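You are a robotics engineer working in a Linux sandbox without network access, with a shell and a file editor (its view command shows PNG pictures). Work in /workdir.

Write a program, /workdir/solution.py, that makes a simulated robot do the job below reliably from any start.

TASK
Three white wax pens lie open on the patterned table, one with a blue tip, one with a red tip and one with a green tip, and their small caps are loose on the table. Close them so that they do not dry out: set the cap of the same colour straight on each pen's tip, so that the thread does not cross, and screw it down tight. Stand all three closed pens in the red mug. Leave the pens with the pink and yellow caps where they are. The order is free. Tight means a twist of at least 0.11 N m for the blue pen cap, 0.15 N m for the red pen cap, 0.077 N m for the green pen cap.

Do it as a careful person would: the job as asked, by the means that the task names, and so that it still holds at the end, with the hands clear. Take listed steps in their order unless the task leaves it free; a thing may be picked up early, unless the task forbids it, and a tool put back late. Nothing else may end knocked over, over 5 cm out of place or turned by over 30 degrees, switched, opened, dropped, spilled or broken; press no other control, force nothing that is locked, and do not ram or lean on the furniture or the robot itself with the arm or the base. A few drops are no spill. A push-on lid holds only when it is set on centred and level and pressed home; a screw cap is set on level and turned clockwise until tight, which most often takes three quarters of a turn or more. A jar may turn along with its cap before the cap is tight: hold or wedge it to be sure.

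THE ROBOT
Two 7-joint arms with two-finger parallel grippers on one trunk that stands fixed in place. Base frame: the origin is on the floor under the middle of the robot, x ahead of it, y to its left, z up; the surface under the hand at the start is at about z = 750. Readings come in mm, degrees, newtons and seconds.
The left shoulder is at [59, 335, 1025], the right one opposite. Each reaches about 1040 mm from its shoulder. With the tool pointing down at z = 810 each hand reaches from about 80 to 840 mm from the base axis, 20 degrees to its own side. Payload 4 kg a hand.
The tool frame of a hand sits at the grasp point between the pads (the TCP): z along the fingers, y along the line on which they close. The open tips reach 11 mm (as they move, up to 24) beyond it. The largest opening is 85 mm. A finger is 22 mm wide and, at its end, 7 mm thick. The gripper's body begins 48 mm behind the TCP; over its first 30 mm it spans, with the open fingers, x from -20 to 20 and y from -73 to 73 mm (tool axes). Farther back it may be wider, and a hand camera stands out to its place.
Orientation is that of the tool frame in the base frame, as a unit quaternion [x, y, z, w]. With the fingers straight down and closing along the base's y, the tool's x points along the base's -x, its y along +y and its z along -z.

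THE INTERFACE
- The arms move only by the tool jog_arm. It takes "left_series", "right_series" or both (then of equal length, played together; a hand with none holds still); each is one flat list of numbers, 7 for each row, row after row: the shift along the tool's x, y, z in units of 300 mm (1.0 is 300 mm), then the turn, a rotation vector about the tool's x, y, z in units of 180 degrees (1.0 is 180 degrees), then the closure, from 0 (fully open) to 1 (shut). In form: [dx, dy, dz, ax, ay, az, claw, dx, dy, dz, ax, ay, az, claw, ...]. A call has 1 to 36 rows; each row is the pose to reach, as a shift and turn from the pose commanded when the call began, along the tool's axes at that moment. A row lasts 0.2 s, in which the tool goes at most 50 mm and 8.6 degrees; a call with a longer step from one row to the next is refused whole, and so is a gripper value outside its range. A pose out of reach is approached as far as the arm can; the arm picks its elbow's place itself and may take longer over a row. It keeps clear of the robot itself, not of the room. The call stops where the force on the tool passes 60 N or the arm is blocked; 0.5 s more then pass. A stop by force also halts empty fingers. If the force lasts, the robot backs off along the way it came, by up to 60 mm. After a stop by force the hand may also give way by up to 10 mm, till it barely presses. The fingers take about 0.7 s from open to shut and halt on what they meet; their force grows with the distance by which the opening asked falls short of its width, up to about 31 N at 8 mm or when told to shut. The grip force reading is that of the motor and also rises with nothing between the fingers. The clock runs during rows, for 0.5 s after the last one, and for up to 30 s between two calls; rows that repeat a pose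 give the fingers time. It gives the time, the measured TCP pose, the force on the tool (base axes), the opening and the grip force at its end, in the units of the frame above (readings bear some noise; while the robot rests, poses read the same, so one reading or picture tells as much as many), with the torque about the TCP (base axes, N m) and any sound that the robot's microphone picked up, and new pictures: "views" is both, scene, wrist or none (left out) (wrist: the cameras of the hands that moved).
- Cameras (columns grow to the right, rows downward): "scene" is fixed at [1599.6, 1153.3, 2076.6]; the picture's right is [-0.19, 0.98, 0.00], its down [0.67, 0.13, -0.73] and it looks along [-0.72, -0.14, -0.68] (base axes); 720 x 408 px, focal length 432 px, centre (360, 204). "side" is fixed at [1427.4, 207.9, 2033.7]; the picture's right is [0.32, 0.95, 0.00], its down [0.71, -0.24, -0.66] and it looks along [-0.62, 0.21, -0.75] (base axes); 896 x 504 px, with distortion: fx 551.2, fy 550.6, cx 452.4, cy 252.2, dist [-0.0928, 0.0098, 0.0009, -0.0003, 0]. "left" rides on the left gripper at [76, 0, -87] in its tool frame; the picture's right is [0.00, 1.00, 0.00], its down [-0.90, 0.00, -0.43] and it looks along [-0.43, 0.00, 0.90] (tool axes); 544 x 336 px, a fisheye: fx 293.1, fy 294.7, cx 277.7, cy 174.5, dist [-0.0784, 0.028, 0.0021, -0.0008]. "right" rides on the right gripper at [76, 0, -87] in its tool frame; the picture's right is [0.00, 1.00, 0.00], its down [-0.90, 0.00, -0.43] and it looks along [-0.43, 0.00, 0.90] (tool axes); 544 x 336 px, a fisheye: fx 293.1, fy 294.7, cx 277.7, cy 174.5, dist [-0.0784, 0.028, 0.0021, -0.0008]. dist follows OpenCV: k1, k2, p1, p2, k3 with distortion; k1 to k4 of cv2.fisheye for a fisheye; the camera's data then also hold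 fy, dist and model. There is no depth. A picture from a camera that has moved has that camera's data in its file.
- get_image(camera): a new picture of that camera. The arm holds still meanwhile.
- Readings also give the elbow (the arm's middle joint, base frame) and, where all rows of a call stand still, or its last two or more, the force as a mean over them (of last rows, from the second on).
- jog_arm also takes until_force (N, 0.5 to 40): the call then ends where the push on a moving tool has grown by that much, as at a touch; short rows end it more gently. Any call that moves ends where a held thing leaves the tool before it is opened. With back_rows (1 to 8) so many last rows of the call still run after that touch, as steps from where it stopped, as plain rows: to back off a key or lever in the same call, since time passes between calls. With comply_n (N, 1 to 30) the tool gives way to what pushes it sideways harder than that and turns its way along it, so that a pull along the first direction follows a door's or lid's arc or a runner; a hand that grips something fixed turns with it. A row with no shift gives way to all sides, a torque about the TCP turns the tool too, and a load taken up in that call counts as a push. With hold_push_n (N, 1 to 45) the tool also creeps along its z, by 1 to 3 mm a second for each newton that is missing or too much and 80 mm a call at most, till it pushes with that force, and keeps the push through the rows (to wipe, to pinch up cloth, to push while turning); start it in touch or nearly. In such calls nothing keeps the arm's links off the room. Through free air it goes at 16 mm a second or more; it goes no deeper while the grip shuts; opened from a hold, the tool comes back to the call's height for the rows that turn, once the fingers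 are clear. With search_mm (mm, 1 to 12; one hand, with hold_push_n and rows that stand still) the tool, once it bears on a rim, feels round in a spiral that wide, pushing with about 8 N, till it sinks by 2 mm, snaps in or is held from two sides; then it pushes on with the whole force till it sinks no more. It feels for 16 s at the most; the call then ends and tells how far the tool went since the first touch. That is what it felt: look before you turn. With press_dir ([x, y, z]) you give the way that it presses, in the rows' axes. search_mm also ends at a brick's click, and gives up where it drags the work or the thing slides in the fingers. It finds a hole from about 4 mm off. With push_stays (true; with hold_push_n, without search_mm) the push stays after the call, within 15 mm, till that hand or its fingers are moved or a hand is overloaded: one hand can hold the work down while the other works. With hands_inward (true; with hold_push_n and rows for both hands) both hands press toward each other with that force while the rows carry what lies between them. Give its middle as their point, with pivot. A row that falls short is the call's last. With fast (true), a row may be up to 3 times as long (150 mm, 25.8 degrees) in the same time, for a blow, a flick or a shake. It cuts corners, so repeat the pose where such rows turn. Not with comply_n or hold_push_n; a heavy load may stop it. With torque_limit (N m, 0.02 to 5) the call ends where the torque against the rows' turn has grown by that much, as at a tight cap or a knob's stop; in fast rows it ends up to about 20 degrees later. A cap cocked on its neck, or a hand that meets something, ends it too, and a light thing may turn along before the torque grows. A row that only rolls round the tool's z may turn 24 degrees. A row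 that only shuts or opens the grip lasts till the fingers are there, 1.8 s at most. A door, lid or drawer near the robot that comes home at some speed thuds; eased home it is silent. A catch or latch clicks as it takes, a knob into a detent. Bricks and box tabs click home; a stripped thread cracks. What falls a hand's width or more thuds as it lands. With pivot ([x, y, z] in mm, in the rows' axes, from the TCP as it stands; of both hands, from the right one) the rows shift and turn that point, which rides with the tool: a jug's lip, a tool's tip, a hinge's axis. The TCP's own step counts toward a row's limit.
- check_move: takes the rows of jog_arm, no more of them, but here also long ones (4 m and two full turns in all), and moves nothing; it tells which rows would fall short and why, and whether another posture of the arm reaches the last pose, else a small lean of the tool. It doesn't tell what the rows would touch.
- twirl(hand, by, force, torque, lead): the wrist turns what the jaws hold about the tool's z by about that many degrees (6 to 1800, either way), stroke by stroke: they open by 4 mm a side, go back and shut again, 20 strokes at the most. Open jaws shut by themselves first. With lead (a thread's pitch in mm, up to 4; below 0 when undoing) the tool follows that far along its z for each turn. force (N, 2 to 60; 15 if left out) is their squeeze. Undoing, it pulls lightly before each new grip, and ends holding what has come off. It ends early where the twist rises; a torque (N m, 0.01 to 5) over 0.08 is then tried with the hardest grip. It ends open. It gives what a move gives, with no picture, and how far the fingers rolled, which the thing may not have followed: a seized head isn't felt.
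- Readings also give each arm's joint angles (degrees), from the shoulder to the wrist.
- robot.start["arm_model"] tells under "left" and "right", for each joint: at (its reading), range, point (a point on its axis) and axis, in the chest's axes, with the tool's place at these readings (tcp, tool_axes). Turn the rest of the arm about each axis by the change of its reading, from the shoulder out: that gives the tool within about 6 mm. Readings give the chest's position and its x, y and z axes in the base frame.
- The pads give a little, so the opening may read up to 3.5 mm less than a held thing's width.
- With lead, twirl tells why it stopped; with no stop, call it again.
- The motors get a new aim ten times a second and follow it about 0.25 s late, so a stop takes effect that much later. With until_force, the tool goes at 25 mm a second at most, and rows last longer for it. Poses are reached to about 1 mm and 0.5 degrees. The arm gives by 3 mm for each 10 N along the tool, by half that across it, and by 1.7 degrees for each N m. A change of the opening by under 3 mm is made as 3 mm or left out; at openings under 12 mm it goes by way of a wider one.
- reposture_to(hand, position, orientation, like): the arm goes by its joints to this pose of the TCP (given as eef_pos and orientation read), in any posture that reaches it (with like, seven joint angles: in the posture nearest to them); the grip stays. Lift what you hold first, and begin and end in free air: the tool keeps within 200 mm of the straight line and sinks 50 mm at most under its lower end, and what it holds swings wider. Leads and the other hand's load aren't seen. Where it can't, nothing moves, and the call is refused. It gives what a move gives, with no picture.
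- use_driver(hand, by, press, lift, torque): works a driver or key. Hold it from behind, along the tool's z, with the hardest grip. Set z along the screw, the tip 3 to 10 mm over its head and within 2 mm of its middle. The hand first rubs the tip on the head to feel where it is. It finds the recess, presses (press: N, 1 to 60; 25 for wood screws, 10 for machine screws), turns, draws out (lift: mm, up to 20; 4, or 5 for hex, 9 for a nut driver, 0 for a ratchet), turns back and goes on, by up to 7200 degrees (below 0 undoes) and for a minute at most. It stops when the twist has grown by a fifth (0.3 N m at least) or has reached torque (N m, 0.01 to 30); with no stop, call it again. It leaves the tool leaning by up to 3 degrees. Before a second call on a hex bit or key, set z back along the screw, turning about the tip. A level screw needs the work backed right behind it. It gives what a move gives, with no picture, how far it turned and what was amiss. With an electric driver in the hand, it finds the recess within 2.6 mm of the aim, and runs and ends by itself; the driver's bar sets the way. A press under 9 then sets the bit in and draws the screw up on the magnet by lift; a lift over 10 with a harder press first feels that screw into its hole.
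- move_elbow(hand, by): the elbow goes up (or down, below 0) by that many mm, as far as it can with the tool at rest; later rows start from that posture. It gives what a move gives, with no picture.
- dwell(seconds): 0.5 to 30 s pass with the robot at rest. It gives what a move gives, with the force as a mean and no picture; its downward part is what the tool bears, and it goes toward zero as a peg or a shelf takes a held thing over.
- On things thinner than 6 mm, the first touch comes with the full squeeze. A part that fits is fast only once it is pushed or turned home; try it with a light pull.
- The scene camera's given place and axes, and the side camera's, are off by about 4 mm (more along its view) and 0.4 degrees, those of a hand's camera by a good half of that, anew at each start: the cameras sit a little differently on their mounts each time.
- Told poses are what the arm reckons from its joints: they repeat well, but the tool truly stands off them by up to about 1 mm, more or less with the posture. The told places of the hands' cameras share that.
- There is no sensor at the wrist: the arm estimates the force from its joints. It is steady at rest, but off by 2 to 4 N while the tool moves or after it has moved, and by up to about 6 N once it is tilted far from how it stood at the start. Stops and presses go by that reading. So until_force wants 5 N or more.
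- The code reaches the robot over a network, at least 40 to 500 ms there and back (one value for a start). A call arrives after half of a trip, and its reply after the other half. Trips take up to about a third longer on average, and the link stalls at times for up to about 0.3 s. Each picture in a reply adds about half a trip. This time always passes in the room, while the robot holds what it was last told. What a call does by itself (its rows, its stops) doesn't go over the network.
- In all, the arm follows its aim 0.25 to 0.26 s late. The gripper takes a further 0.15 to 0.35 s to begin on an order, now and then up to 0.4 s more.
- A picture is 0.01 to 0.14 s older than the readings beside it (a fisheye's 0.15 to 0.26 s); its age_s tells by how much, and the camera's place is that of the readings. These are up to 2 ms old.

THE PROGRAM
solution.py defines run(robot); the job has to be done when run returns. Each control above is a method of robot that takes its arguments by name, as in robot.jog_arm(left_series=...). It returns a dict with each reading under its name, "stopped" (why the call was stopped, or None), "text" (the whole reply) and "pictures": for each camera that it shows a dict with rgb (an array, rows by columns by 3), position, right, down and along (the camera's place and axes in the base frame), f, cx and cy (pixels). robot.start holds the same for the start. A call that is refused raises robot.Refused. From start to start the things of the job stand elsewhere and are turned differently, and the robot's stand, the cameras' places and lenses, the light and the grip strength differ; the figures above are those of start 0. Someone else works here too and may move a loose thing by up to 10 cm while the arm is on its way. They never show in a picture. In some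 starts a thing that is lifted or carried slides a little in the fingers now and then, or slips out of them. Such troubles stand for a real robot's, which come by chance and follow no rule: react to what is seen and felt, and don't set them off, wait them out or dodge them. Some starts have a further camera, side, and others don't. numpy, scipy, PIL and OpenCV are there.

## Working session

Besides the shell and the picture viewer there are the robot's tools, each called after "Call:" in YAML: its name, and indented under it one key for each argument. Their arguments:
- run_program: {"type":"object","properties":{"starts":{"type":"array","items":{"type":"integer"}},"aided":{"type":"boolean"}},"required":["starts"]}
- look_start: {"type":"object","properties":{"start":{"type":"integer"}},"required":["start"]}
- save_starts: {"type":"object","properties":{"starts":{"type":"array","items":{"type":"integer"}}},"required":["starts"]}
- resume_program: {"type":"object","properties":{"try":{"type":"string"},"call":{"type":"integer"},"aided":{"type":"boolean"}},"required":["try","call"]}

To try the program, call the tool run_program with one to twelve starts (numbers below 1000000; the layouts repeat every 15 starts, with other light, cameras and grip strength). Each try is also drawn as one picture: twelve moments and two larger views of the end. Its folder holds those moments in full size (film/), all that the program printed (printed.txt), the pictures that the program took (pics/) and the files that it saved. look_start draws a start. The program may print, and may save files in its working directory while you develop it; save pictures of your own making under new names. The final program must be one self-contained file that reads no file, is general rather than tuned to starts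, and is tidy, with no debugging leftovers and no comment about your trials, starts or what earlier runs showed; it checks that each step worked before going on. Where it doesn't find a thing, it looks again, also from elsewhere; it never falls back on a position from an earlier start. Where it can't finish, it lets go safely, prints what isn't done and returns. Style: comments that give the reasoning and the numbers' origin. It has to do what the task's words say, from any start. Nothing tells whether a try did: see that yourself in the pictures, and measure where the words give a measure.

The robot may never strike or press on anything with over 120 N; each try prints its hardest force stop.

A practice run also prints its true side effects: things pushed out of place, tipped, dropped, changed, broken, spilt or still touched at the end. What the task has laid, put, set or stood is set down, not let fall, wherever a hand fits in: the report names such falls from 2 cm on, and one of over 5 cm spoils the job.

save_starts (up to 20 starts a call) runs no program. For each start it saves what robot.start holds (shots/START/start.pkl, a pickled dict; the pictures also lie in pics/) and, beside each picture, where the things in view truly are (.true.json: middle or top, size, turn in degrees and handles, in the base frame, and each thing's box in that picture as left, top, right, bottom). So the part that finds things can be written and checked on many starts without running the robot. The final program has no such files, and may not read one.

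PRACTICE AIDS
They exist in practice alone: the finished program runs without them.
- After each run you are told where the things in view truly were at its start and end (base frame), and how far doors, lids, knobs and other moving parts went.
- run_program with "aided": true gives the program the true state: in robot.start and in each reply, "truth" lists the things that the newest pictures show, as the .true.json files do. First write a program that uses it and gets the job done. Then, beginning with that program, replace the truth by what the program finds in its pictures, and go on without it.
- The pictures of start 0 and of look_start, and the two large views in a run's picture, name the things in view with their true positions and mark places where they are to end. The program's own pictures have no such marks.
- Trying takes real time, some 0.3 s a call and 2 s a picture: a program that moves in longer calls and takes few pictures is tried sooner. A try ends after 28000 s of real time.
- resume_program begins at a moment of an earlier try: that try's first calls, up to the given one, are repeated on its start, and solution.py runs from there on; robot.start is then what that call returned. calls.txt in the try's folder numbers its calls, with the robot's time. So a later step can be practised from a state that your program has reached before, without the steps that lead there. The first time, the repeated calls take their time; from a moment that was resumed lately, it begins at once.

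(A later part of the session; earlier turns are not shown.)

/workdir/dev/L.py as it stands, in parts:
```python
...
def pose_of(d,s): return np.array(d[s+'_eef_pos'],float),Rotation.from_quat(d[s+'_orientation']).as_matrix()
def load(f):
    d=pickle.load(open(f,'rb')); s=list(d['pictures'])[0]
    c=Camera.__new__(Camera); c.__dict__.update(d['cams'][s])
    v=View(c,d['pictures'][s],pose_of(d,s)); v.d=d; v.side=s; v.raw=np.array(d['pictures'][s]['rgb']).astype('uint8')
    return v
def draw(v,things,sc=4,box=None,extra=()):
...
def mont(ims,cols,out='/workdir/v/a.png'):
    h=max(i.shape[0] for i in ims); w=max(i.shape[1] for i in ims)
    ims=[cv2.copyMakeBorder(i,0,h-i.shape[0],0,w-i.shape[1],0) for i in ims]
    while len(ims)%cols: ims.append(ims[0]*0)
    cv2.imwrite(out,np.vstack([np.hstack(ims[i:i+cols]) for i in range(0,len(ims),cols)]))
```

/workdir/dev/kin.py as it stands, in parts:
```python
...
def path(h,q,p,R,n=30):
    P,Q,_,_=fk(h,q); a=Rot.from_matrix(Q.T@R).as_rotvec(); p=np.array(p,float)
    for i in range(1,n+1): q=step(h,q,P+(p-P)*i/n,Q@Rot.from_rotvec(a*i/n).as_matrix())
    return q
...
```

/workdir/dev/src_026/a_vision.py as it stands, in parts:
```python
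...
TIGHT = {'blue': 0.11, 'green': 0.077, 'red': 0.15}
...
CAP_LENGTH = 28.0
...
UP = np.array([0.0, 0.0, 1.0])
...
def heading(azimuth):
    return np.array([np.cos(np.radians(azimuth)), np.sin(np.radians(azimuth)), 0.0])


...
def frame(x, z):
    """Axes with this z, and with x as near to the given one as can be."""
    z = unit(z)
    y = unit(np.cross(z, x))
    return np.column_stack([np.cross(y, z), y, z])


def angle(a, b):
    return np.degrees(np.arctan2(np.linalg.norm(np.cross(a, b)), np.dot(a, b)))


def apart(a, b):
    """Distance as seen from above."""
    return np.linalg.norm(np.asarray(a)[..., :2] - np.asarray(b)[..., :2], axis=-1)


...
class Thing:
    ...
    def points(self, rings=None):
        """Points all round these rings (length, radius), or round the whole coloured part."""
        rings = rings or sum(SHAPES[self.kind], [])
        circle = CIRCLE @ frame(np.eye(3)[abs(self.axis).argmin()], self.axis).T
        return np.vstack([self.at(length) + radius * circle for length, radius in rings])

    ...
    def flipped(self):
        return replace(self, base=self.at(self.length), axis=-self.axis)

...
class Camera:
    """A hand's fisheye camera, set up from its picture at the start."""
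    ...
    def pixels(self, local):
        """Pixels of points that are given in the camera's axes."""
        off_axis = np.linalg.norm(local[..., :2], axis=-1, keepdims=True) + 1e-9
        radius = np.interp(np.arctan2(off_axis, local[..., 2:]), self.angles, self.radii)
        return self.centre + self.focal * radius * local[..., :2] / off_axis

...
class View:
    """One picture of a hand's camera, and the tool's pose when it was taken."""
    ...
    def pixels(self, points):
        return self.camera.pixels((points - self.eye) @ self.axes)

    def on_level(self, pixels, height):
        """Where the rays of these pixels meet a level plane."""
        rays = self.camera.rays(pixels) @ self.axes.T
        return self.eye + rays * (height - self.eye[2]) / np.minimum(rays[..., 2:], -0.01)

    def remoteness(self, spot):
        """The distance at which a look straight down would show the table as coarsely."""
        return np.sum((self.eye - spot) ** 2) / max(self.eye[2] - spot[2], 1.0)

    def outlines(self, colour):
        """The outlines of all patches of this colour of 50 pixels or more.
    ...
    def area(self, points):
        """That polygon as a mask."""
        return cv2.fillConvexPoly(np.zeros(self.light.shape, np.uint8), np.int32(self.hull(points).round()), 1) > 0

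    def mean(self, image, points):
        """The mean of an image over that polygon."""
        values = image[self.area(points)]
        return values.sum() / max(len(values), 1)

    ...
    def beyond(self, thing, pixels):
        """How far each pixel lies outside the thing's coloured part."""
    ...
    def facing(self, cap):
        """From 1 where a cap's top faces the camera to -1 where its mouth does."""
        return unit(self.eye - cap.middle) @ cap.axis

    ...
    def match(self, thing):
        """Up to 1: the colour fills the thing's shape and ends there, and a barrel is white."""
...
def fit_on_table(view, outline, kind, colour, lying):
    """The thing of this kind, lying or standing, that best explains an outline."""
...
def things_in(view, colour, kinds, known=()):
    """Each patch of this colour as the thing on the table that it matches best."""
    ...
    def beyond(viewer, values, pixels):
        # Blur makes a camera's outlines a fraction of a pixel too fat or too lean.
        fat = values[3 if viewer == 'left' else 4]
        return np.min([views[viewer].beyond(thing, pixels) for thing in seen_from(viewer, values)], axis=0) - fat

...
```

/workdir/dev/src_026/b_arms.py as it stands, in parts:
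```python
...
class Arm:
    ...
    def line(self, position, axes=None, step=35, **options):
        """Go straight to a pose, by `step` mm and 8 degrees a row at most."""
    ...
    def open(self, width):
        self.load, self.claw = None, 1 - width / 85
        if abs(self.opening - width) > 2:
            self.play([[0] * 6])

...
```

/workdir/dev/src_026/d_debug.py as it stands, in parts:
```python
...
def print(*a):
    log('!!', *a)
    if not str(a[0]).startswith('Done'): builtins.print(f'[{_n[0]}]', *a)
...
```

View /workdir/v/a.png

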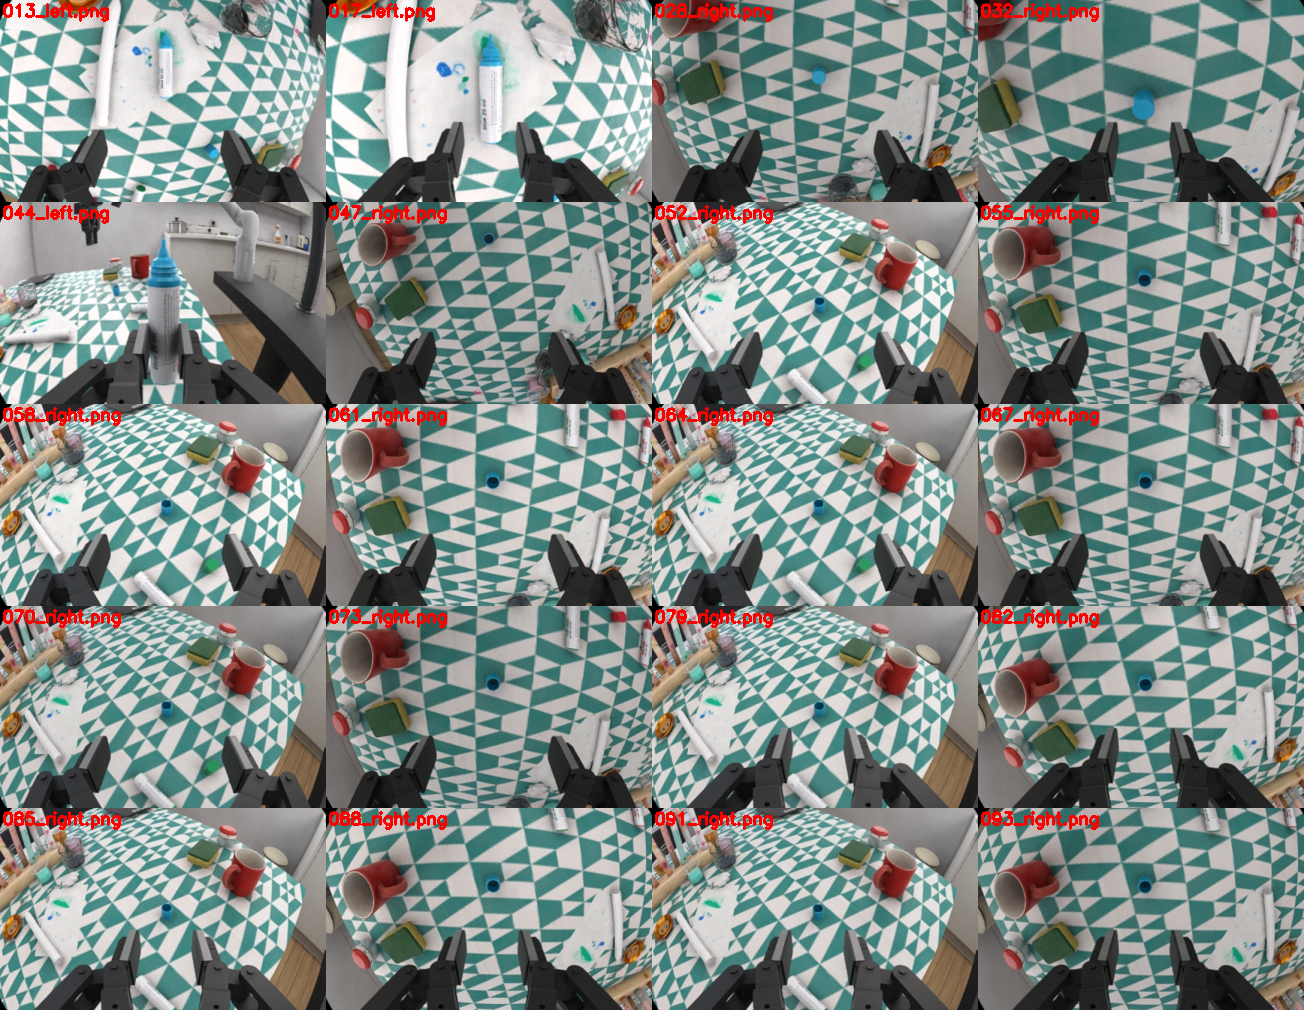

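```bash
cd /workdir && cat dev/L.py; ls dev; cat dev/x10.py; cat dev/t6.py; cat src/d_debug.py; cat runs/026_start999998/pics/052_right.json
```

```text
import sys,pickle,numpy as np,cv2,glob,os
sys.path.insert(0,'/workdir/src')
from c_job import *
np.set_printoptions(precision=2,suppress=True,linewidth=200)
def pose_of(d,s): return np.array(d[s+'_eef_pos'],float),Rotation.from_quat(d[s+'_orientation']).as_matrix()
def load(f):
    d=pickle.load(open(f,'rb')); s=list(d['pictures'])[0]
    c=Camera.__new__(Camera); c.__dict__.update(d['cams'][s])
    v=View(c,d['pictures'][s],pose_of(d,s)); v.d=d; v.side=s; v.raw=np.array(d['pictures'][s]['rgb']).astype('uint8')
    return v
def draw(v,things,sc=4,box=None,extra=()):
    im=cv2.resize(v.raw[:,:,::-1],None,fx=sc,fy=sc,interpolation=cv2.INTER_CUBIC)
    for t in things:
        for rings in SHAPES[t.kind]+([[(0,11),(80,11)]] if t.kind.endswith('pen') else []):
            cv2.polylines(im,[np.int32(((v.hull(t.points(rings))+.5)*sc-.5).round())],True,(0,255,255),1)
    for o in extra:
        for p in o: cv2.circle(im,tuple(np.int32(((p+.5)*sc-.5).round()).tolist()),1,(255,0,255),-1)
    if box is not None:
        x,y,r=[int(a*sc) for a in box]; im=cv2.copyMakeBorder(im,r,r,r,r,0)[max(y,0):max(y,0)+2*r,max(x,0):max(x,0)+2*r]
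    return im
def mont(ims,cols,out='/workdir/v/a.png'):
    h=max(i.shape[0] for i in ims); w=max(i.shape[1] for i in ims)
    ims=[cv2.copyMakeBorder(i,0,h-i.shape[0],0,w-i.shape[1],0) for i in ims]
    while len(ims)%cols: ims.append(ims[0]*0)
    cv2.imwrite(out,np.vstack([np.hstack(ims[i:i+cols]) for i in range(0,len(ims),cols)]))
L.py
base0.py
base1.py
c1.py
c2.py
c_job_old.py
draw.py
e1.py
e2.py
e3.py
e4.py
e5.py
e6.py
e7.py
ed.py
final_check.py
k1.py
k2.py
kin.py
m.py
mounts.pkl
moved.py
mp.py
s.sh
solution_026.py
src_021
src_026
t1.py
t2.py
t3.py
t4.py
t5.py
t6.py
t7.py
t8.py
v1.py
v1_0.pkl
v1_30.pkl
v1s.py
v2.py
v3.py
v4.py
v5.py
v6.py
v7.py
w1.py
w2.py
w3.py
w4.py
w5.py
w6.py
w7.py
w8.py
x1.py
x10.py
x11.py
x12.py
x2.py
x3.pkl
x3.py
x4.py
x5.py
x6.py
x7.py
x8.py
x9.py
from L import *
import re
def looks(run):
    t=open(run+'/log.txt').read()
    return [f'{run}/p{int(m[1]):03d}.pkl' for m in re.finditer(r"\[(\d+)\] picture right\n(?:      see.*\n)+      in mug",t)]
if __name__=='__main__':
    ims=[]
    for s,i in ((116,0),(116,-1),(110,-1),(112,0),(105,-1),(114,-1)):
        v=load(looks(f'/workdir/runs/022_start{s}')[i])
        t=Thing('mug','red',at_height(v.d['T']['mug_top']['top'],TABLE),UP)
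        x,y=v.pixels(t.at(50)); print(s,v.match(t))
        ims.append(draw(v,[t],3,(x,y,80),v.outlines('red')))
    mont(ims,3)

# ---- practice: scramble the caps, then do the job
_run0 = Job.run
def _t6(self):
    global grasps, setting_down
    right = self.right
    for arm in (self.left, right): self.survey(arm)
    g0, s0 = grasps, setting_down
    def lay(colour):
        global grasps, setting_down
        grasps = lambda t: [(l, p) for l, p in g0(t) if l == 60]
        self.pick_up(self.find(colour, 'cap'))
        setting_down = lambda load: (1, -30, False)
        self.put_down(right if right.load else self.left)
    def upend(colour):
        global grasps, setting_down
        grasps = lambda t: [(l, p) for l, p in g0(t) if l == 30 and p[1][2, 0] < -0.3 and t.axis @ p[1][:, 2] > 0.3]
        self.pick_up(self.find(colour, 'cap'))
        setting_down = lambda load: (1, 60, True)
        self.put_down(right if right.load else self.left)
    for colour, up in (('green', True), ('blue', False)):
        ok = self.attempt(lay, colour); grasps, setting_down = g0, s0
        if ok and up: self.attempt(upend, colour)
        grasps, setting_down = g0, s0
    log('== scrambled')
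    self.seen = {}; self.bumps = []
    _run0(self)
Job.run = _t6


# ---- debug wrapper
import pickle, time, builtins
np.set_printoptions(precision=1, suppress=True, linewidth=200)
_T = {}
_n = [0, 0]
def log(*a):
    with open('log.txt', 'a') as f: builtins.print(*a, file=f)
def print(*a):
    log('!!', *a)
    if not str(a[0]).startswith('Done'): builtins.print(f'[{_n[0]}]', *a)
_call = Rig.call
def _dbg_call(self, tool, **a):
    _n[0] += 1
    class R:
        Refused = robot_.Refused
    def go(**a):
        rep = getattr(robot_, tool)(**a)
        tr = rep.get('truth')
        if tr:
            for t in (tr['things'] if isinstance(tr, dict) else tr): _T[t['name'] + ('' if 'centre' in t else '_top')] = t
        if tool == 'get_image':
            _n[1] += 1
            d = dict(self.readings); d.pop('arm_model'); d.update(rep); d['T'] = dict(_T); d['stage'] = dict(self.stage)
            d['loads'] = {x.side: x.load and vars(x.load) for x in (self.left, self.right)}
            d['cams'] = {x.side: vars(x.camera) for x in (self.left, self.right)}
            d['seen'] = {k: vars(t) for k, t in self.seen.items()}
            pickle.dump(d, open(f'p{_n[0]:03d}.pkl', 'wb'))
            log(f'  [{_n[0]}] picture', a['camera'])
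        else:
            h = a.get('hand') or ('left' if 'left_series' in a else 'right')
            extra = [l for l in rep['text'].split('\n') if not l.startswith(('left_', 'right_', 'chest', 't:', 'right joints', 'left joints'))]
            log(f'  [{_n[0]}] {rep["t"]} {tool} {h[0]}', np.array(rep[h + '_eef_pos']), 'op', rep['left_opening'], rep['right_opening'], 'F', np.array(rep[h + '_wrist_force']),
                  np.array(rep[h + '_joint angles']).round().astype(int), *extra)
        return rep
    setattr(R, tool, staticmethod(go))
    self.robot = R
    return _call(self, tool, **a)
Rig.call = _dbg_call
def _true(t):
    n = {'cap': t.colour + ' pen cap', 'mug': 'mug_top'}.get(t.kind, t.colour + ' wax pen')
    c = t.at({'cap': 14, 'mug': 7}.get(t.kind, 55.5)); s = f'{t.colour} {t.kind} {c} axis {t.axis.round(2).tolist()} m {t.match:.2f}'
    if n in _T: s += f' ERR {c - _T[n].get("centre", _T[n].get("top"))} yaw {_T[n].get("yaw")} tilt {_T[n].get("tilt")}'
    return s
def _wrap(name, after=None):
    f = getattr(Job, name); static = isinstance(Job.__dict__[name], staticmethod)
    def g(self, *a, **k):
        if not after: log('==', name, *[getattr(x, 'side', x) for x in a if isinstance(x, (str, Arm, Thing))], 'cpu', round(time.process_time()), 'real', round(time.time() - t00))
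        r = f(*a, **k) if static else f(self, *a, **k)
        if after: after(self, r, *a)
        return r
    setattr(Job, name, g)
for n_ in ('pick_up', 'present_pen', 'set_cap_on', 'tighten', 'mend', 'carry_to_mug', 'stand_in_mug', 'put_down', 'back_off'): _wrap(n_)
_wrap('take_in', lambda s, r, *a: [log('      see', _true(t)) for t in r.values()])
_wrap('sight', lambda s, r, *a: [log('      sight', _true(t), 'in hand', t.into(x.pose).base, np.degrees(np.arcsin(t.into(x.pose).axis))) for t, x in zip(r, (s.left, s.right))])
_wrap('load_in', lambda s, r, v, arm: log('      load', _true(r.out_of(arm.pose)), 'in hand', r.base, np.degrees(np.arcsin(r.axis))))
_wrap('look_into_mug', lambda s, r: log('      in mug', *[f"{c} {np.array(p[:2]) - r[0].base[:2]}" + (f" ERR {np.array(p[:2]) - _T[c + ' pen cap']['centre'][:2]} tilt {_T[c + ' pen cap']['tilt']}" if c + ' pen cap' in _T else '') for c, p in r[1].items()]))
_run = run
def run(robot):
    global robot_, t00
    robot_, t00 = robot, time.time()
    _run(robot)
{"position": [459.3, -8.6, 1054.3], "right": [-0.7076, -0.7066, -0.0028], "down": [-0.5816, 0.5845, -0.5657], "along": [0.4015, -0.3986, -0.8246], "f": 293.1, "cx": 277.7, "cy": 174.5, "fy": 294.7, "dist": [-0.0784, 0.028, 0.0021, -0.0008], "model": "fisheye", "age_s": 0.194}
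```

```bash
cd /workdir && cat > dev/P.py <<'E'
from L import *
import json
def pic(p):
    j=json.load(open(p[:-3]+'json')); j['rgb']=cv2.imread(p)[:,:,::-1].copy(); return j
def setup(d):
    cams={}
    s0=pickle.load(open(sorted(glob.glob('/workdir/shots/*/start.pkl'))[0],'rb'))
    for s in ('left','right'):
        p0=pose_of(s0,s); q=s0['pictures'][s]
        place=(np.asarray(q['position'])-p0[0])@p0[1]; ax=p0[1].T@frame(q['right'],q['along'])
        def pose(j,place=place,ax=ax):
            R=frame(j['right'],j['along'])@ax.T
            return np.array(j['position'])-R@place,R
        j=pic(f'{d}/pics/000_{s}.png'); cams[s]=Camera(j,pose(j)),pose
    def view(name):
        s=name.split('_')[1]; j=pic(f'{d}/pics/{name}.png'); v=View(cams[s][0],j,cams[s][1](j)); v.raw=j['rgb']; return v
    return view
if __name__=='__main__':
    view=setup('/workdir/runs/026_start999998'); ims=[]
    for n in ('047_right','052_right','055_right','082_right'):
        v=view(n)
        for o in v.outlines('blue'):
            spot=v.on_level(o.mean(axis=0),761)
            if apart(spot,[600,-150])>60: continue
            for lying in (False,True):
                t=fit_on_table(v,o,'cap','blue',lying)
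                print(n,lying,t.middle,t.axis,round(t.match,3),'slant',round(angle(v.eye-t.middle,UP)),'facing',round(v.facing(t),2),'rms',np.sqrt(np.mean(v.beyond(t,o)**2)).round(2))
                ims.append(draw(v,[t],6,(*v.pixels(t.middle),25),[o]))
        print('  ->',[(t.kind,t.middle,t.axis,round(t.match,2)) for t in things_in(v,'blue',['open pen','cap'])])
    mont(ims,4)
E
cd dev && python3 P.py
```

```text
047_right False [ 600.91 -149.63  764.  ] [-0. -0. -1.] 0.843 slant 3 facing -1.0 rms 1.14
047_right True [ 597.8  -147.69  761.  ] [-0.74  0.67  0.  ] 0.61 slant 2 facing 0.04 rms 2.39
  -> [('cap', array([ 600.91, -149.63,  764.  ]), array([-0., -0., -1.]), np.float64(0.84))]
052_right False [ 601.03 -154.58  764.  ] [0. 0. 1.] 0.993 slant 35 facing 0.82 rms 0.68
052_right True [ 603.41 -156.92  761.  ] [-0.71  0.71  0.  ] 0.954 slant 35 facing 0.57 rms 1.12
  -> [('cap', array([ 601.03, -154.58,  764.  ]), array([0., 0., 1.]), np.float64(0.99))]
055_right False [ 600.91 -151.09  764.  ] [-0. -0. -1.] 0.996 slant 16 facing -0.96 rms 0.79
055_right True [ 604.95 -150.57  761.  ] [-1.  -0.1  0. ] 0.757 slant 17 facing 0.28 rms 2.83
  -> [('cap', array([ 600.91, -151.09,  764.  ]), array([-0., -0., -1.]), np.float64(1.0))]
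082_right False [ 601.19 -151.08  764.  ] [-0. -0. -1.] 0.996 slant 16 facing -0.96 rms 0.9
082_right True [ 599.53 -150.62  761.  ] [-0.97  0.26 -0.  ] 0.8 slant 15 facing 0.27 rms 2.65
  -> [('cap', array([ 601.19, -151.08,  764.  ]), array([-0., -0., -1.]), np.float64(1.0))]
```

View /workdir/v/a.png

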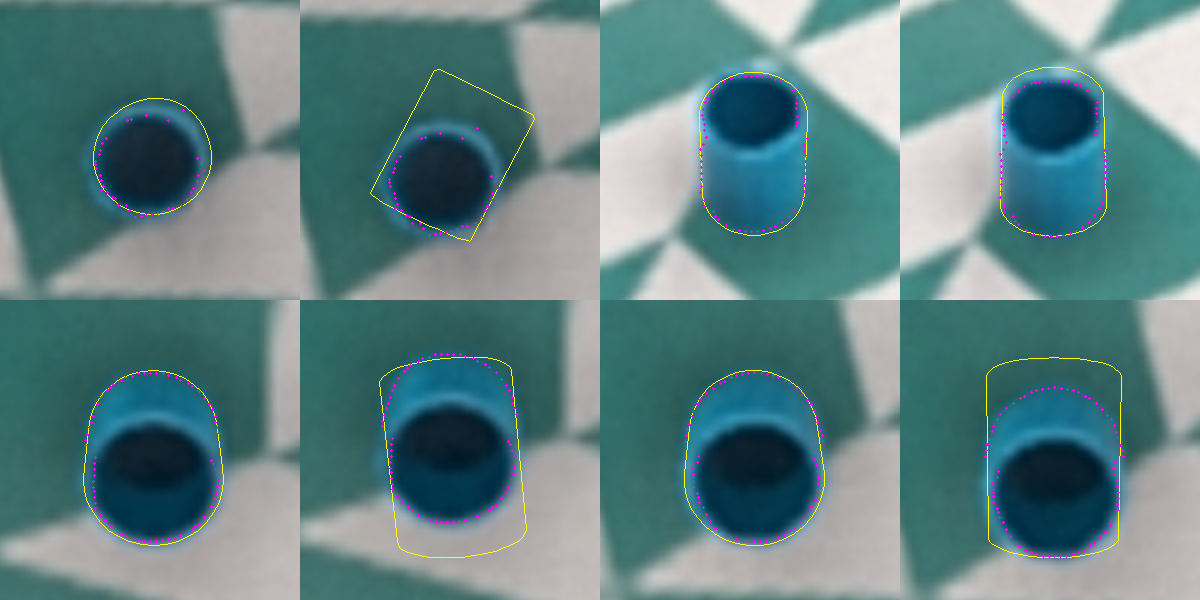

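```bash
cd /workdir/dev && ls -d ../runs/* | wc -l; for d in ../runs/*; do n=$(ls $d/*.pkl 2>/dev/null | wc -l); [ $n -gt 0 ] && echo -n "$(basename $d):$n "; done; echo; python3 - <<'E'
import pickle,glob
f=sorted(glob.glob('/workdir/runs/020_*/p*.pkl'))[30]
d=pickle.load(open(f,'rb')); print(f,d.keys()); print(d['T']['green pen cap']); print(type(d['truth']), d['truth'] if not isinstance(d['truth'],list) else d['truth'][:1])
E
nproc; grep -l slipped ../runs/*/printed.txt
```

```text
96
002_start0:16 003_start0:9 005_start0:2 007_start0:12 010_start7:71 011_start0:75 011_start7:87 012_start1:83 012_start10:74 012_start11:224 012_start12:102 012_start13:78 012_start2:96 012_start3:74 012_start4:144 012_start5:85 012_start6:79 012_start8:76 012_start9:95 016_start2:171 016_start5:81 017_start3:7 017_start7:2 017_start9:10 018_start1:67 018_start11:70 018_start14:43 018_start2:66 018_start4:67 018_start9:58 020_start11:82 020_start3:82 020_start5:100 020_start7:211 021_start13:94 021_start6:92 021_start7:93 021_start8:91 022_start105:69 022_start106:70 022_start107:66 022_start108:68 022_start109:70 022_start110:66 022_start111:78 022_start112:67 022_start113:81 022_start114:68 022_start115:68 022_start116:79 023_start117:84 023_start118:101 023_start119:83 023_start122:84 024_start118:68 024_start201:68 024_start202:68 024_start203:67 024_start204:76 024_start205:69 024_start206:72 024_start207:66 024_start208:74 024_start209:69 024_start210:69 024_start211:70 
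/workdir/runs/020_start11/p129.pkl dict_keys(['stopped', 'text', 't', 'left_eef_pos', 'left_orientation', 'left_wrist_force', 'left_moment', 'left_opening', 'left_gripper_force', 'left_joint angles', 'left_elbow', 'right_eef_pos', 'right_orientation', 'right_wrist_force', 'right_moment', 'right_opening', 'right_gripper_force', 'right_joint angles', 'right_elbow', 'chest position', 'chest axes', 'truth', 'pictures', 'taken', 'left_mean force', 'right_mean force', "right joints allow a turn about the tool's z of", "left joints allow a turn about the tool's z of", 'fingers rolled', 'strokes', 'T', 'stage', 'loads', 'cams', 'seen'])
{'name': 'green pen cap', 'centre': [511.0, 61.0, 764.0], 'size': [22.0, 22.0, 28.0], 'yaw': 117.0, 'tilt': 178, 'foot_top_z': [750.0, 779.0]}
<class 'list'> []
2
../runs/012_start1/printed.txt
../runs/012_start11/printed.txt
../runs/012_start4/printed.txt
../runs/012_start5/printed.txt
../runs/012_start9/printed.txt
../runs/016_start5/printed.txt
../runs/017_start9/printed.txt
../runs/018_start14/printed.txt
../runs/018_start9/printed.txt
../runs/020_start5/printed.txt
../runs/022_start113/printed.txt
../runs/024_start204/printed.txt
../runs/026_start15838/printed.txt
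../runs/026_start90212/printed.txt
../runs/026_start999998/printed.txt
```

```bash
cd /workdir/dev && cat > y1.py <<'E'
from P import *
from multiprocessing import Pool
def feats(v,cap):
    cap = cap if v.facing(cap) > 0 else cap.flipped()
    lit = np.percentile([0, *v.light[v.area(cap.points())]], 85)
    c=v.mean(v.light, cap.points([(CAP_LENGTH, 6)]))
    ring=np.max([map_coordinates(v.light,v.pixels(cap.points([(CAP_LENGTH,r)]))[:,::-1].T,order=1) for r in (8,9,10)],axis=0)
    return c/lit,c/np.median(ring),c,v.facing(cap),v.remoteness(cap.middle)
def one(f):
    out=[]
    try: v=load(f)
    except Exception as e: return out
    if not hasattr(v.camera,'white'): return out
    for col in TIGHT:
        T=v.d['T'].get(col+' pen cap')
        if not T or T['centre'][2]>768 or v.d['stage'][col]!='open': continue
        if any(l and l['kind']=='cap' and l['colour']==col for l in v.d['loads'].values()): continue
        tilt=T.get('tilt',0)
        if tilt<20 and hash(f)%3 and not ('/024' in f): continue
        for o in v.outlines(col):
            spot=v.on_level(o.mean(axis=0),763)
            if apart(spot,T['centre'])>12 or v.remoteness(spot)>910: continue
            t=fit_on_table(v,o,'cap',col,45<tilt<135)
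            m=max(t.match,v.match(t.flipped()))
            if m<0.78: continue
            x,y=v.pixels(t.middle); r=22*293/np.linalg.norm(v.eye-t.middle)
            crop=cv2.resize(cv2.getRectSubPix(v.raw[:,:,::-1].copy(),(int(2*r),int(2*r)),(x,y)),(64,64),interpolation=cv2.INTER_CUBIC)
            out.append((f,col,tilt,*feats(v,t),crop))
    return out
if __name__=='__main__':
    fs=sorted(f for f in glob.glob('/workdir/runs/*/p*.pkl') if int(f.split('/')[3][:3])>=12)
    with Pool(2) as p: R=sum(p.map(one,fs,20),[])
    view=setup('/workdir/runs/026_start999998')
    for n in ('047_right','052_right','055_right','082_right'):
        v=view(n); t=things_in(v,'blue',['cap'])[0]; x,y=v.pixels(t.middle); r=22*293/np.linalg.norm(v.eye-t.middle)
        R.append((n,'blue',180,*feats(v,t),cv2.resize(cv2.getRectSubPix(v.raw[:,:,::-1].copy(),(int(2*r),int(2*r)),(x,y)),(64,64))))
    pickle.dump(R,open('y1.pkl','wb')); print(len(R))
E
time OMP_NUM_THREADS=1 timeout 570 python3 y1.py
```

```text
1401
real	1m12.218s
user	2m2.048s
sys	0m11.152s
```

```bash
cd /workdir/dev && cat > y2.py <<'E'
from P import *
R=pickle.load(open('y1.pkl','rb'))
up=[r for r in R if r[2]<20]; dn=[r for r in R if r[2]>160]; ly=[r for r in R if 45<r[2]<135]
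print(len(up),len(dn),len(ly))
for name,S in (('top up',up),('mouth up',dn)):
  for col in TIGHT:
    for lo,hi in ((0,.6),(.6,.75),(.75,.85),(.85,.95),(.95,1.01)):
        a=np.array([r[3:6] for r in S if r[1]==col and lo<=r[6]<hi])
        if len(a): print(name,col,lo,len(a),'A',np.percentile(a[:,0],[0,2,50,100]),'B',np.percentile(a[:,1],[0,2,50,100]),'abs',np.percentile(a[:,2],[0,50,100]))
ims=[]
ly=[r for r in ly if r[6]>0.4]
ly.sort(key=lambda r:r[3])
print(len(ly))
for r in ly[::max(1,len(ly)//130+1)]:
    im=cv2.copyMakeBorder(r[-1],0,26,0,14,0)
    cv2.putText(im,f'{r[3]:.2f} {r[4]:.2f}',(0,75),0,0.38,(255,255,255),1); cv2.putText(im,f'f{r[6]:.2f} {r[7]:.0f}',(0,87),0,0.38,(0,255,255),1); ims.append(im)
mont(ims,16)
E
python3 y2.py
```

```text
1151 47 203
top up blue 0 32 A [1.01 1.01 1.03 1.07] B [1.   1.01 1.02 1.06] abs [0.82 1.04 1.3 ]
top up blue 0.6 59 A [0.3  0.62 1.01 1.02] B [0.99 0.99 1.02 1.83] abs [0.18 0.98 1.25]
top up blue 0.75 39 A [0.96 0.99 1.   1.01] B [0.99 0.99 1.03 1.06] abs [0.85 0.99 1.17]
top up blue 0.85 43 A [0.98 0.99 1.   1.  ] B [0.99 0.99 1.01 1.04] abs [0.7  0.92 1.36]
top up blue 0.95 45 A [0.99 0.99 1.   1.  ] B [0.99 1.   1.01 1.03] abs [0.76 0.94 1.15]
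top up green 0 6 A [1.   1.   1.   1.01] B [0.98 0.98 1.   1.02] abs [0.6  0.71 0.81]
top up green 0.6 91 A [0.51 0.92 1.   1.01] B [0.53 0.83 1.   1.04] abs [0.26 0.7  0.91]
top up green 0.75 97 A [0.5  0.67 0.99 1.  ] B [0.89 0.91 0.99 1.16] abs [0.28 0.72 0.96]
top up green 0.85 143 A [0.97 0.98 1.   1.  ] B [0.97 0.98 1.01 1.03] abs [0.52 0.7  0.87]
top up green 0.95 47 A [0.97 0.98 0.99 1.  ] B [0.98 0.99 1.   1.02] abs [0.55 0.71 0.86]
top up red 0 38 A [0.81 0.91 1.02 1.04] B [0.86 0.95 1.03 1.09] abs [0.68 0.93 1.09]
top up red 0.6 71 A [0.69 0.77 1.   1.05] B [0.94 0.94 1.03 1.18] abs [0.71 0.93 1.11]
top up red 0.75 116 A [0.99 0.99 1.   1.02] B [0.99 0.99 1.01 1.07] abs [0.79 0.96 1.26]
top up red 0.85 158 A [0.36 0.41 1.   1.01] B [0.84 0.99 1.02 1.63] abs [0.27 0.94 1.29]
top up red 0.95 166 A [0.98 0.99 1.   1.  ] B [1.   1.   1.02 1.05] abs [0.7  0.93 1.15]
mouth up blue 0.75 1 A [0.51 0.51 0.51 0.51] B [0.51 0.51 0.51 0.51] abs [0.39 0.39 0.39]
mouth up blue 0.85 1 A [0.39 0.39 0.39 0.39] B [0.4 0.4 0.4 0.4] abs [0.34 0.34 0.34]
mouth up blue 0.95 5 A [0.37 0.37 0.39 0.44] B [0.4  0.4  0.42 0.45] abs [0.24 0.27 0.39]
mouth up green 0 4 A [0.27 0.28 0.43 0.48] B [0.3  0.3  0.42 0.62] abs [0.17 0.25 0.33]
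mouth up green 0.6 9 A [0.28 0.28 0.37 0.45] B [0.24 0.25 0.39 0.53] abs [0.15 0.2  0.31]
mouth up green 0.75 10 A [0.27 0.27 0.32 0.39] B [0.26 0.27 0.34 0.46] abs [0.15 0.18 0.27]
mouth up green 0.85 6 A [0.25 0.25 0.31 0.33] B [0.26 0.27 0.33 0.37] abs [0.17 0.19 0.24]
mouth up green 0.95 4 A [0.27 0.27 0.27 0.39] B [0.29 0.3  0.36 0.43] abs [0.15 0.19 0.2 ]
mouth up red 0.75 2 A [0.36 0.36 0.42 0.48] B [0.37 0.38 0.44 0.5 ] abs [0.26 0.3  0.35]
mouth up red 0.85 3 A [0.32 0.32 0.35 0.42] B [0.33 0.34 0.34 0.4 ] abs [0.21 0.25 0.27]
mouth up red 0.95 2 A [0.3  0.3  0.32 0.33] B [0.33 0.33 0.36 0.38] abs [0.21 0.22 0.22]
83
```

View /workdir/v/a.png

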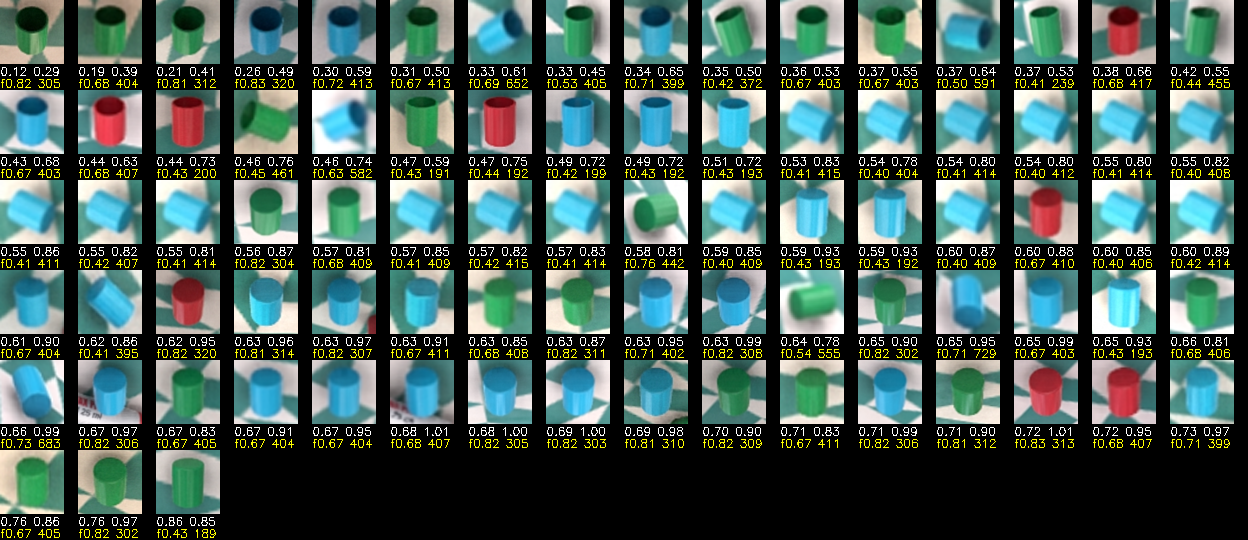

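```bash
cd /workdir/dev && cat > y3.py <<'E'
from P import *
d='/workdir/runs/026_start777781'
view=setup(d); ims=[]
g=np.stack([*np.meshgrid(np.arange(560,900,1.),np.arange(300,20,-1.)),np.full((280,340),757.)],-1)
for p in sorted(glob.glob(d+'/pics/*_left.png')+glob.glob(d+'/pics/*_right.png')):
    n=os.path.basename(p)[:-4]; v=view(n); c=np.array([729,205,761.]); x,y=v.pixels(c)
    if not(5<x<540 and 5<y<330) or v.remoteness(c)>900 or (c-v.eye)@v.axes[:,2]<0: continue
    if v.light[int(y),int(x)]<0.25: continue
    im=cv2.remap(v.raw[:,:,::-1].copy(),np.float32(v.pixels(g)),None,cv2.INTER_LINEAR)
    a=heading(11)*110
    cv2.line(im,(int(729-a[0]-560),int(300-209+a[1])),(int(729+a[0]-560),int(300-209-a[1])),(0,0,255),1)
    cv2.putText(im,n,(2,16),0,0.55,(0,0,255),2); ims.append(cv2.resize(im,None,fx=.75,fy=.75))
print(len(ims)); mont(ims[:20],5)
E
python3 y3.py; head -22 ../runs/026_start777781/calls.txt | tr '\n' ';'
```

```text
10
1 8.9 s reposture_to;2 9.1 s get_image;3 13.2 s reposture_to;4 13.3 s get_image;5 18.7 s reposture_to;6 19.0 s get_image;7 30.5 s reposture_to;8 30.6 s get_image;9 35.6 s jog_arm;10 37.5 s jog_arm;11 37.7 s get_image;12 40.4 s jog_arm;13 43.9 s jog_arm;14 46.2 s jog_arm;15 47.9 s jog_arm;16 55.1 s reposture_to;17 58.6 s jog_arm;18 62.5 s reposture_to;19 62.6 s get_image;20 66.0 s jog_arm;21 67.8 s jog_arm;22 68.0 s get_image;
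```

View /workdir/v/a.png

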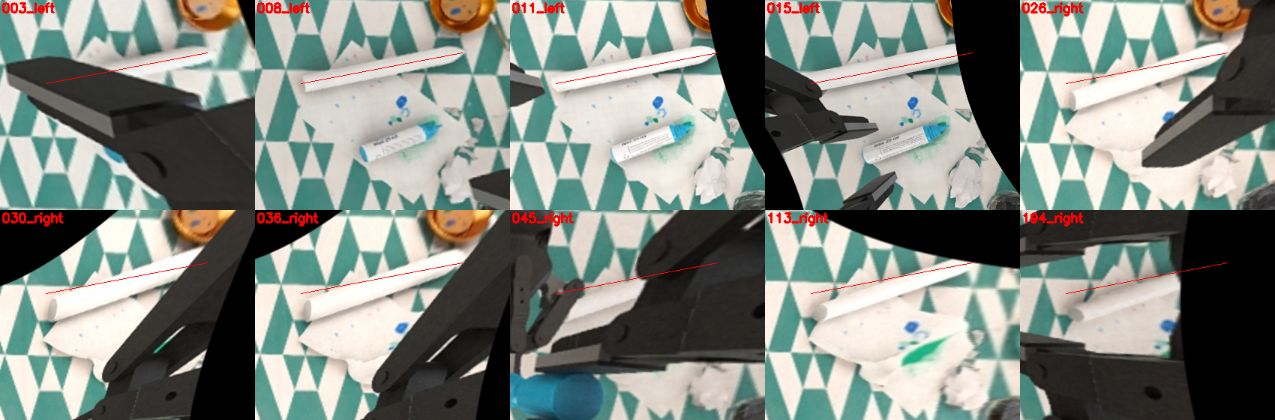

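```bash
cd /workdir/dev && cat > y4.py <<'E'
from P import *
import re
ims=[]
for d in ('/workdir/runs/026_start777781','/workdir/runs/026_start27104','/workdir/runs/025_start301'):
    view=setup(d)
    c=np.array({'777781':[728,137,751.],'27104':[678,87,751.],'301':[728,137,751.]}[d.split('start')[1]])
    g=np.stack([*np.meshgrid(np.arange(-150,150,.75),np.arange(130,-130,-.75)),np.zeros((347,400))],-1)+c
    cand=[]
    for p in sorted(glob.glob(d+'/pics/*_left.png')+glob.glob(d+'/pics/*_right.png')):
        n=os.path.basename(p)[:-4]; v=view(n); x,y=v.pixels(c)
        if int(n[:3])<22 and 'left' in n: print(n,v.pose[0],'z',v.pose[1][:,2],'y',v.pose[1][:,1])
        if not(25<x<520 and 25<y<310) or (c-v.eye)@v.axes[:,2]<0: continue
        im=cv2.remap(v.raw[:,:,::-1].copy(),np.float32(v.pixels(g)),None,cv2.INTER_CUBIC)
        sc=v.remoteness(c)*(1+8*(im.max(axis=2)<70).mean())
        cv2.putText(im,d[-6:]+' '+n,(2,16),0,0.55,(0,0,255),2); cand.append((int(n[:3]),sc,im))
    ims.append(min((k for k in cand if k[0]<20),key=lambda k:k[1])[2])
    ims+= [k[2] for k in sorted((k for k in cand if k[0]>20),key=lambda k:k[1])[:2]]
mont(ims,3)
for d in sorted(glob.glob('/workdir/runs/0[12]*')):
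    fs=sorted(glob.glob(d+'/p*.pkl'))
    if len(fs)<30: continue
    first={};last={}
    for f in fs[:8]+fs[-1:]:
        T=pickle.load(open(f,'rb'))['T']
        for k in ('plain candle','stained paper towel'):
            if k in T: first.setdefault(k,T[k]); last[k]=T[k]
    s=''
    for k in first:
        dv=np.array(last[k]['centre'])-first[k]['centre']
        ck=[q for q in first[k] if 'corner' in q]
        dc=np.abs(np.array(last[k][ck[0]])-first[k][ck[0]]).max() if ck else 0
        if abs(dv).max()>1 or dc>1: s+=f' {k} {dv} {dc}'
    if s: print(os.path.basename(d),s)
print(first)
E
python3 y4.py
```

```text
000_left [ 525.35  344.62 1001.24] z [ 0.    0.01 -1.  ] y [-0.01  1.    0.01]
003_left [ 390.88  329.64 1009.74] z [ 0.  0. -1.] y [-0.18  0.98  0.  ]
008_left [ 660.87  160.74 1009.73] z [-0.  0. -1.] y [-0.26  0.97  0.  ]
011_left [718.62  98.04 945.01] z [ 0.13  0.06 -0.99] y [ 0.37 -0.93 -0.01]
015_left [730.9  103.85 831.65] z [ 0.13  0.05 -0.99] y [ 0.37 -0.93  0.  ]
000_left [ 473.08  270.55 1025.13] z [ 0.  0. -1.] y [-0.  1.  0.]
003_left [ 390.58  330.77 1010.37] z [-0.  0. -1.] y [-0.17  0.99  0.  ]
009_left [ 660.51    0.63 1010.38] z [ 0.22 -0.13 -0.97] y [-0.24  0.95 -0.18]
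012_left [662.37  53.52 945.33] z [ 0.13  0.04 -0.99] y [ 0.3  -0.95 -0.  ]
016_left [679.16  55.25 831.63] z [ 0.13  0.05 -0.99] y [ 0.34 -0.94  0.  ]
000_left [ 489.48  237.88 1029.47] z [ 0.  0. -1.] y [-0.  1.  0.]
003_left [ 390.97  330.31 1010.23] z [ 0.  0. -1.] y [-0.17  0.98  0.  ]
008_left [ 660.89  159.66 1010.38] z [ 0.  0. -1.] y [-0.26  0.97  0.  ]
011_left [712.5   96.5  945.49] z [ 0.13  0.05 -0.99] y [ 0.37 -0.93  0.  ]
015_left [727.82 105.13 831.34] z [ 0.13  0.05 -0.99] y [ 0.34 -0.94 -0.  ]Traceback (most recent call last):
  File "/workdir/dev/y4.py", line 24, in <module>
    T=pickle.load(open(f,'rb'))['T']
      ~~~~~~~~~~~~~~~~~~~~~~~~~^^^^^
KeyError: 'T'
```

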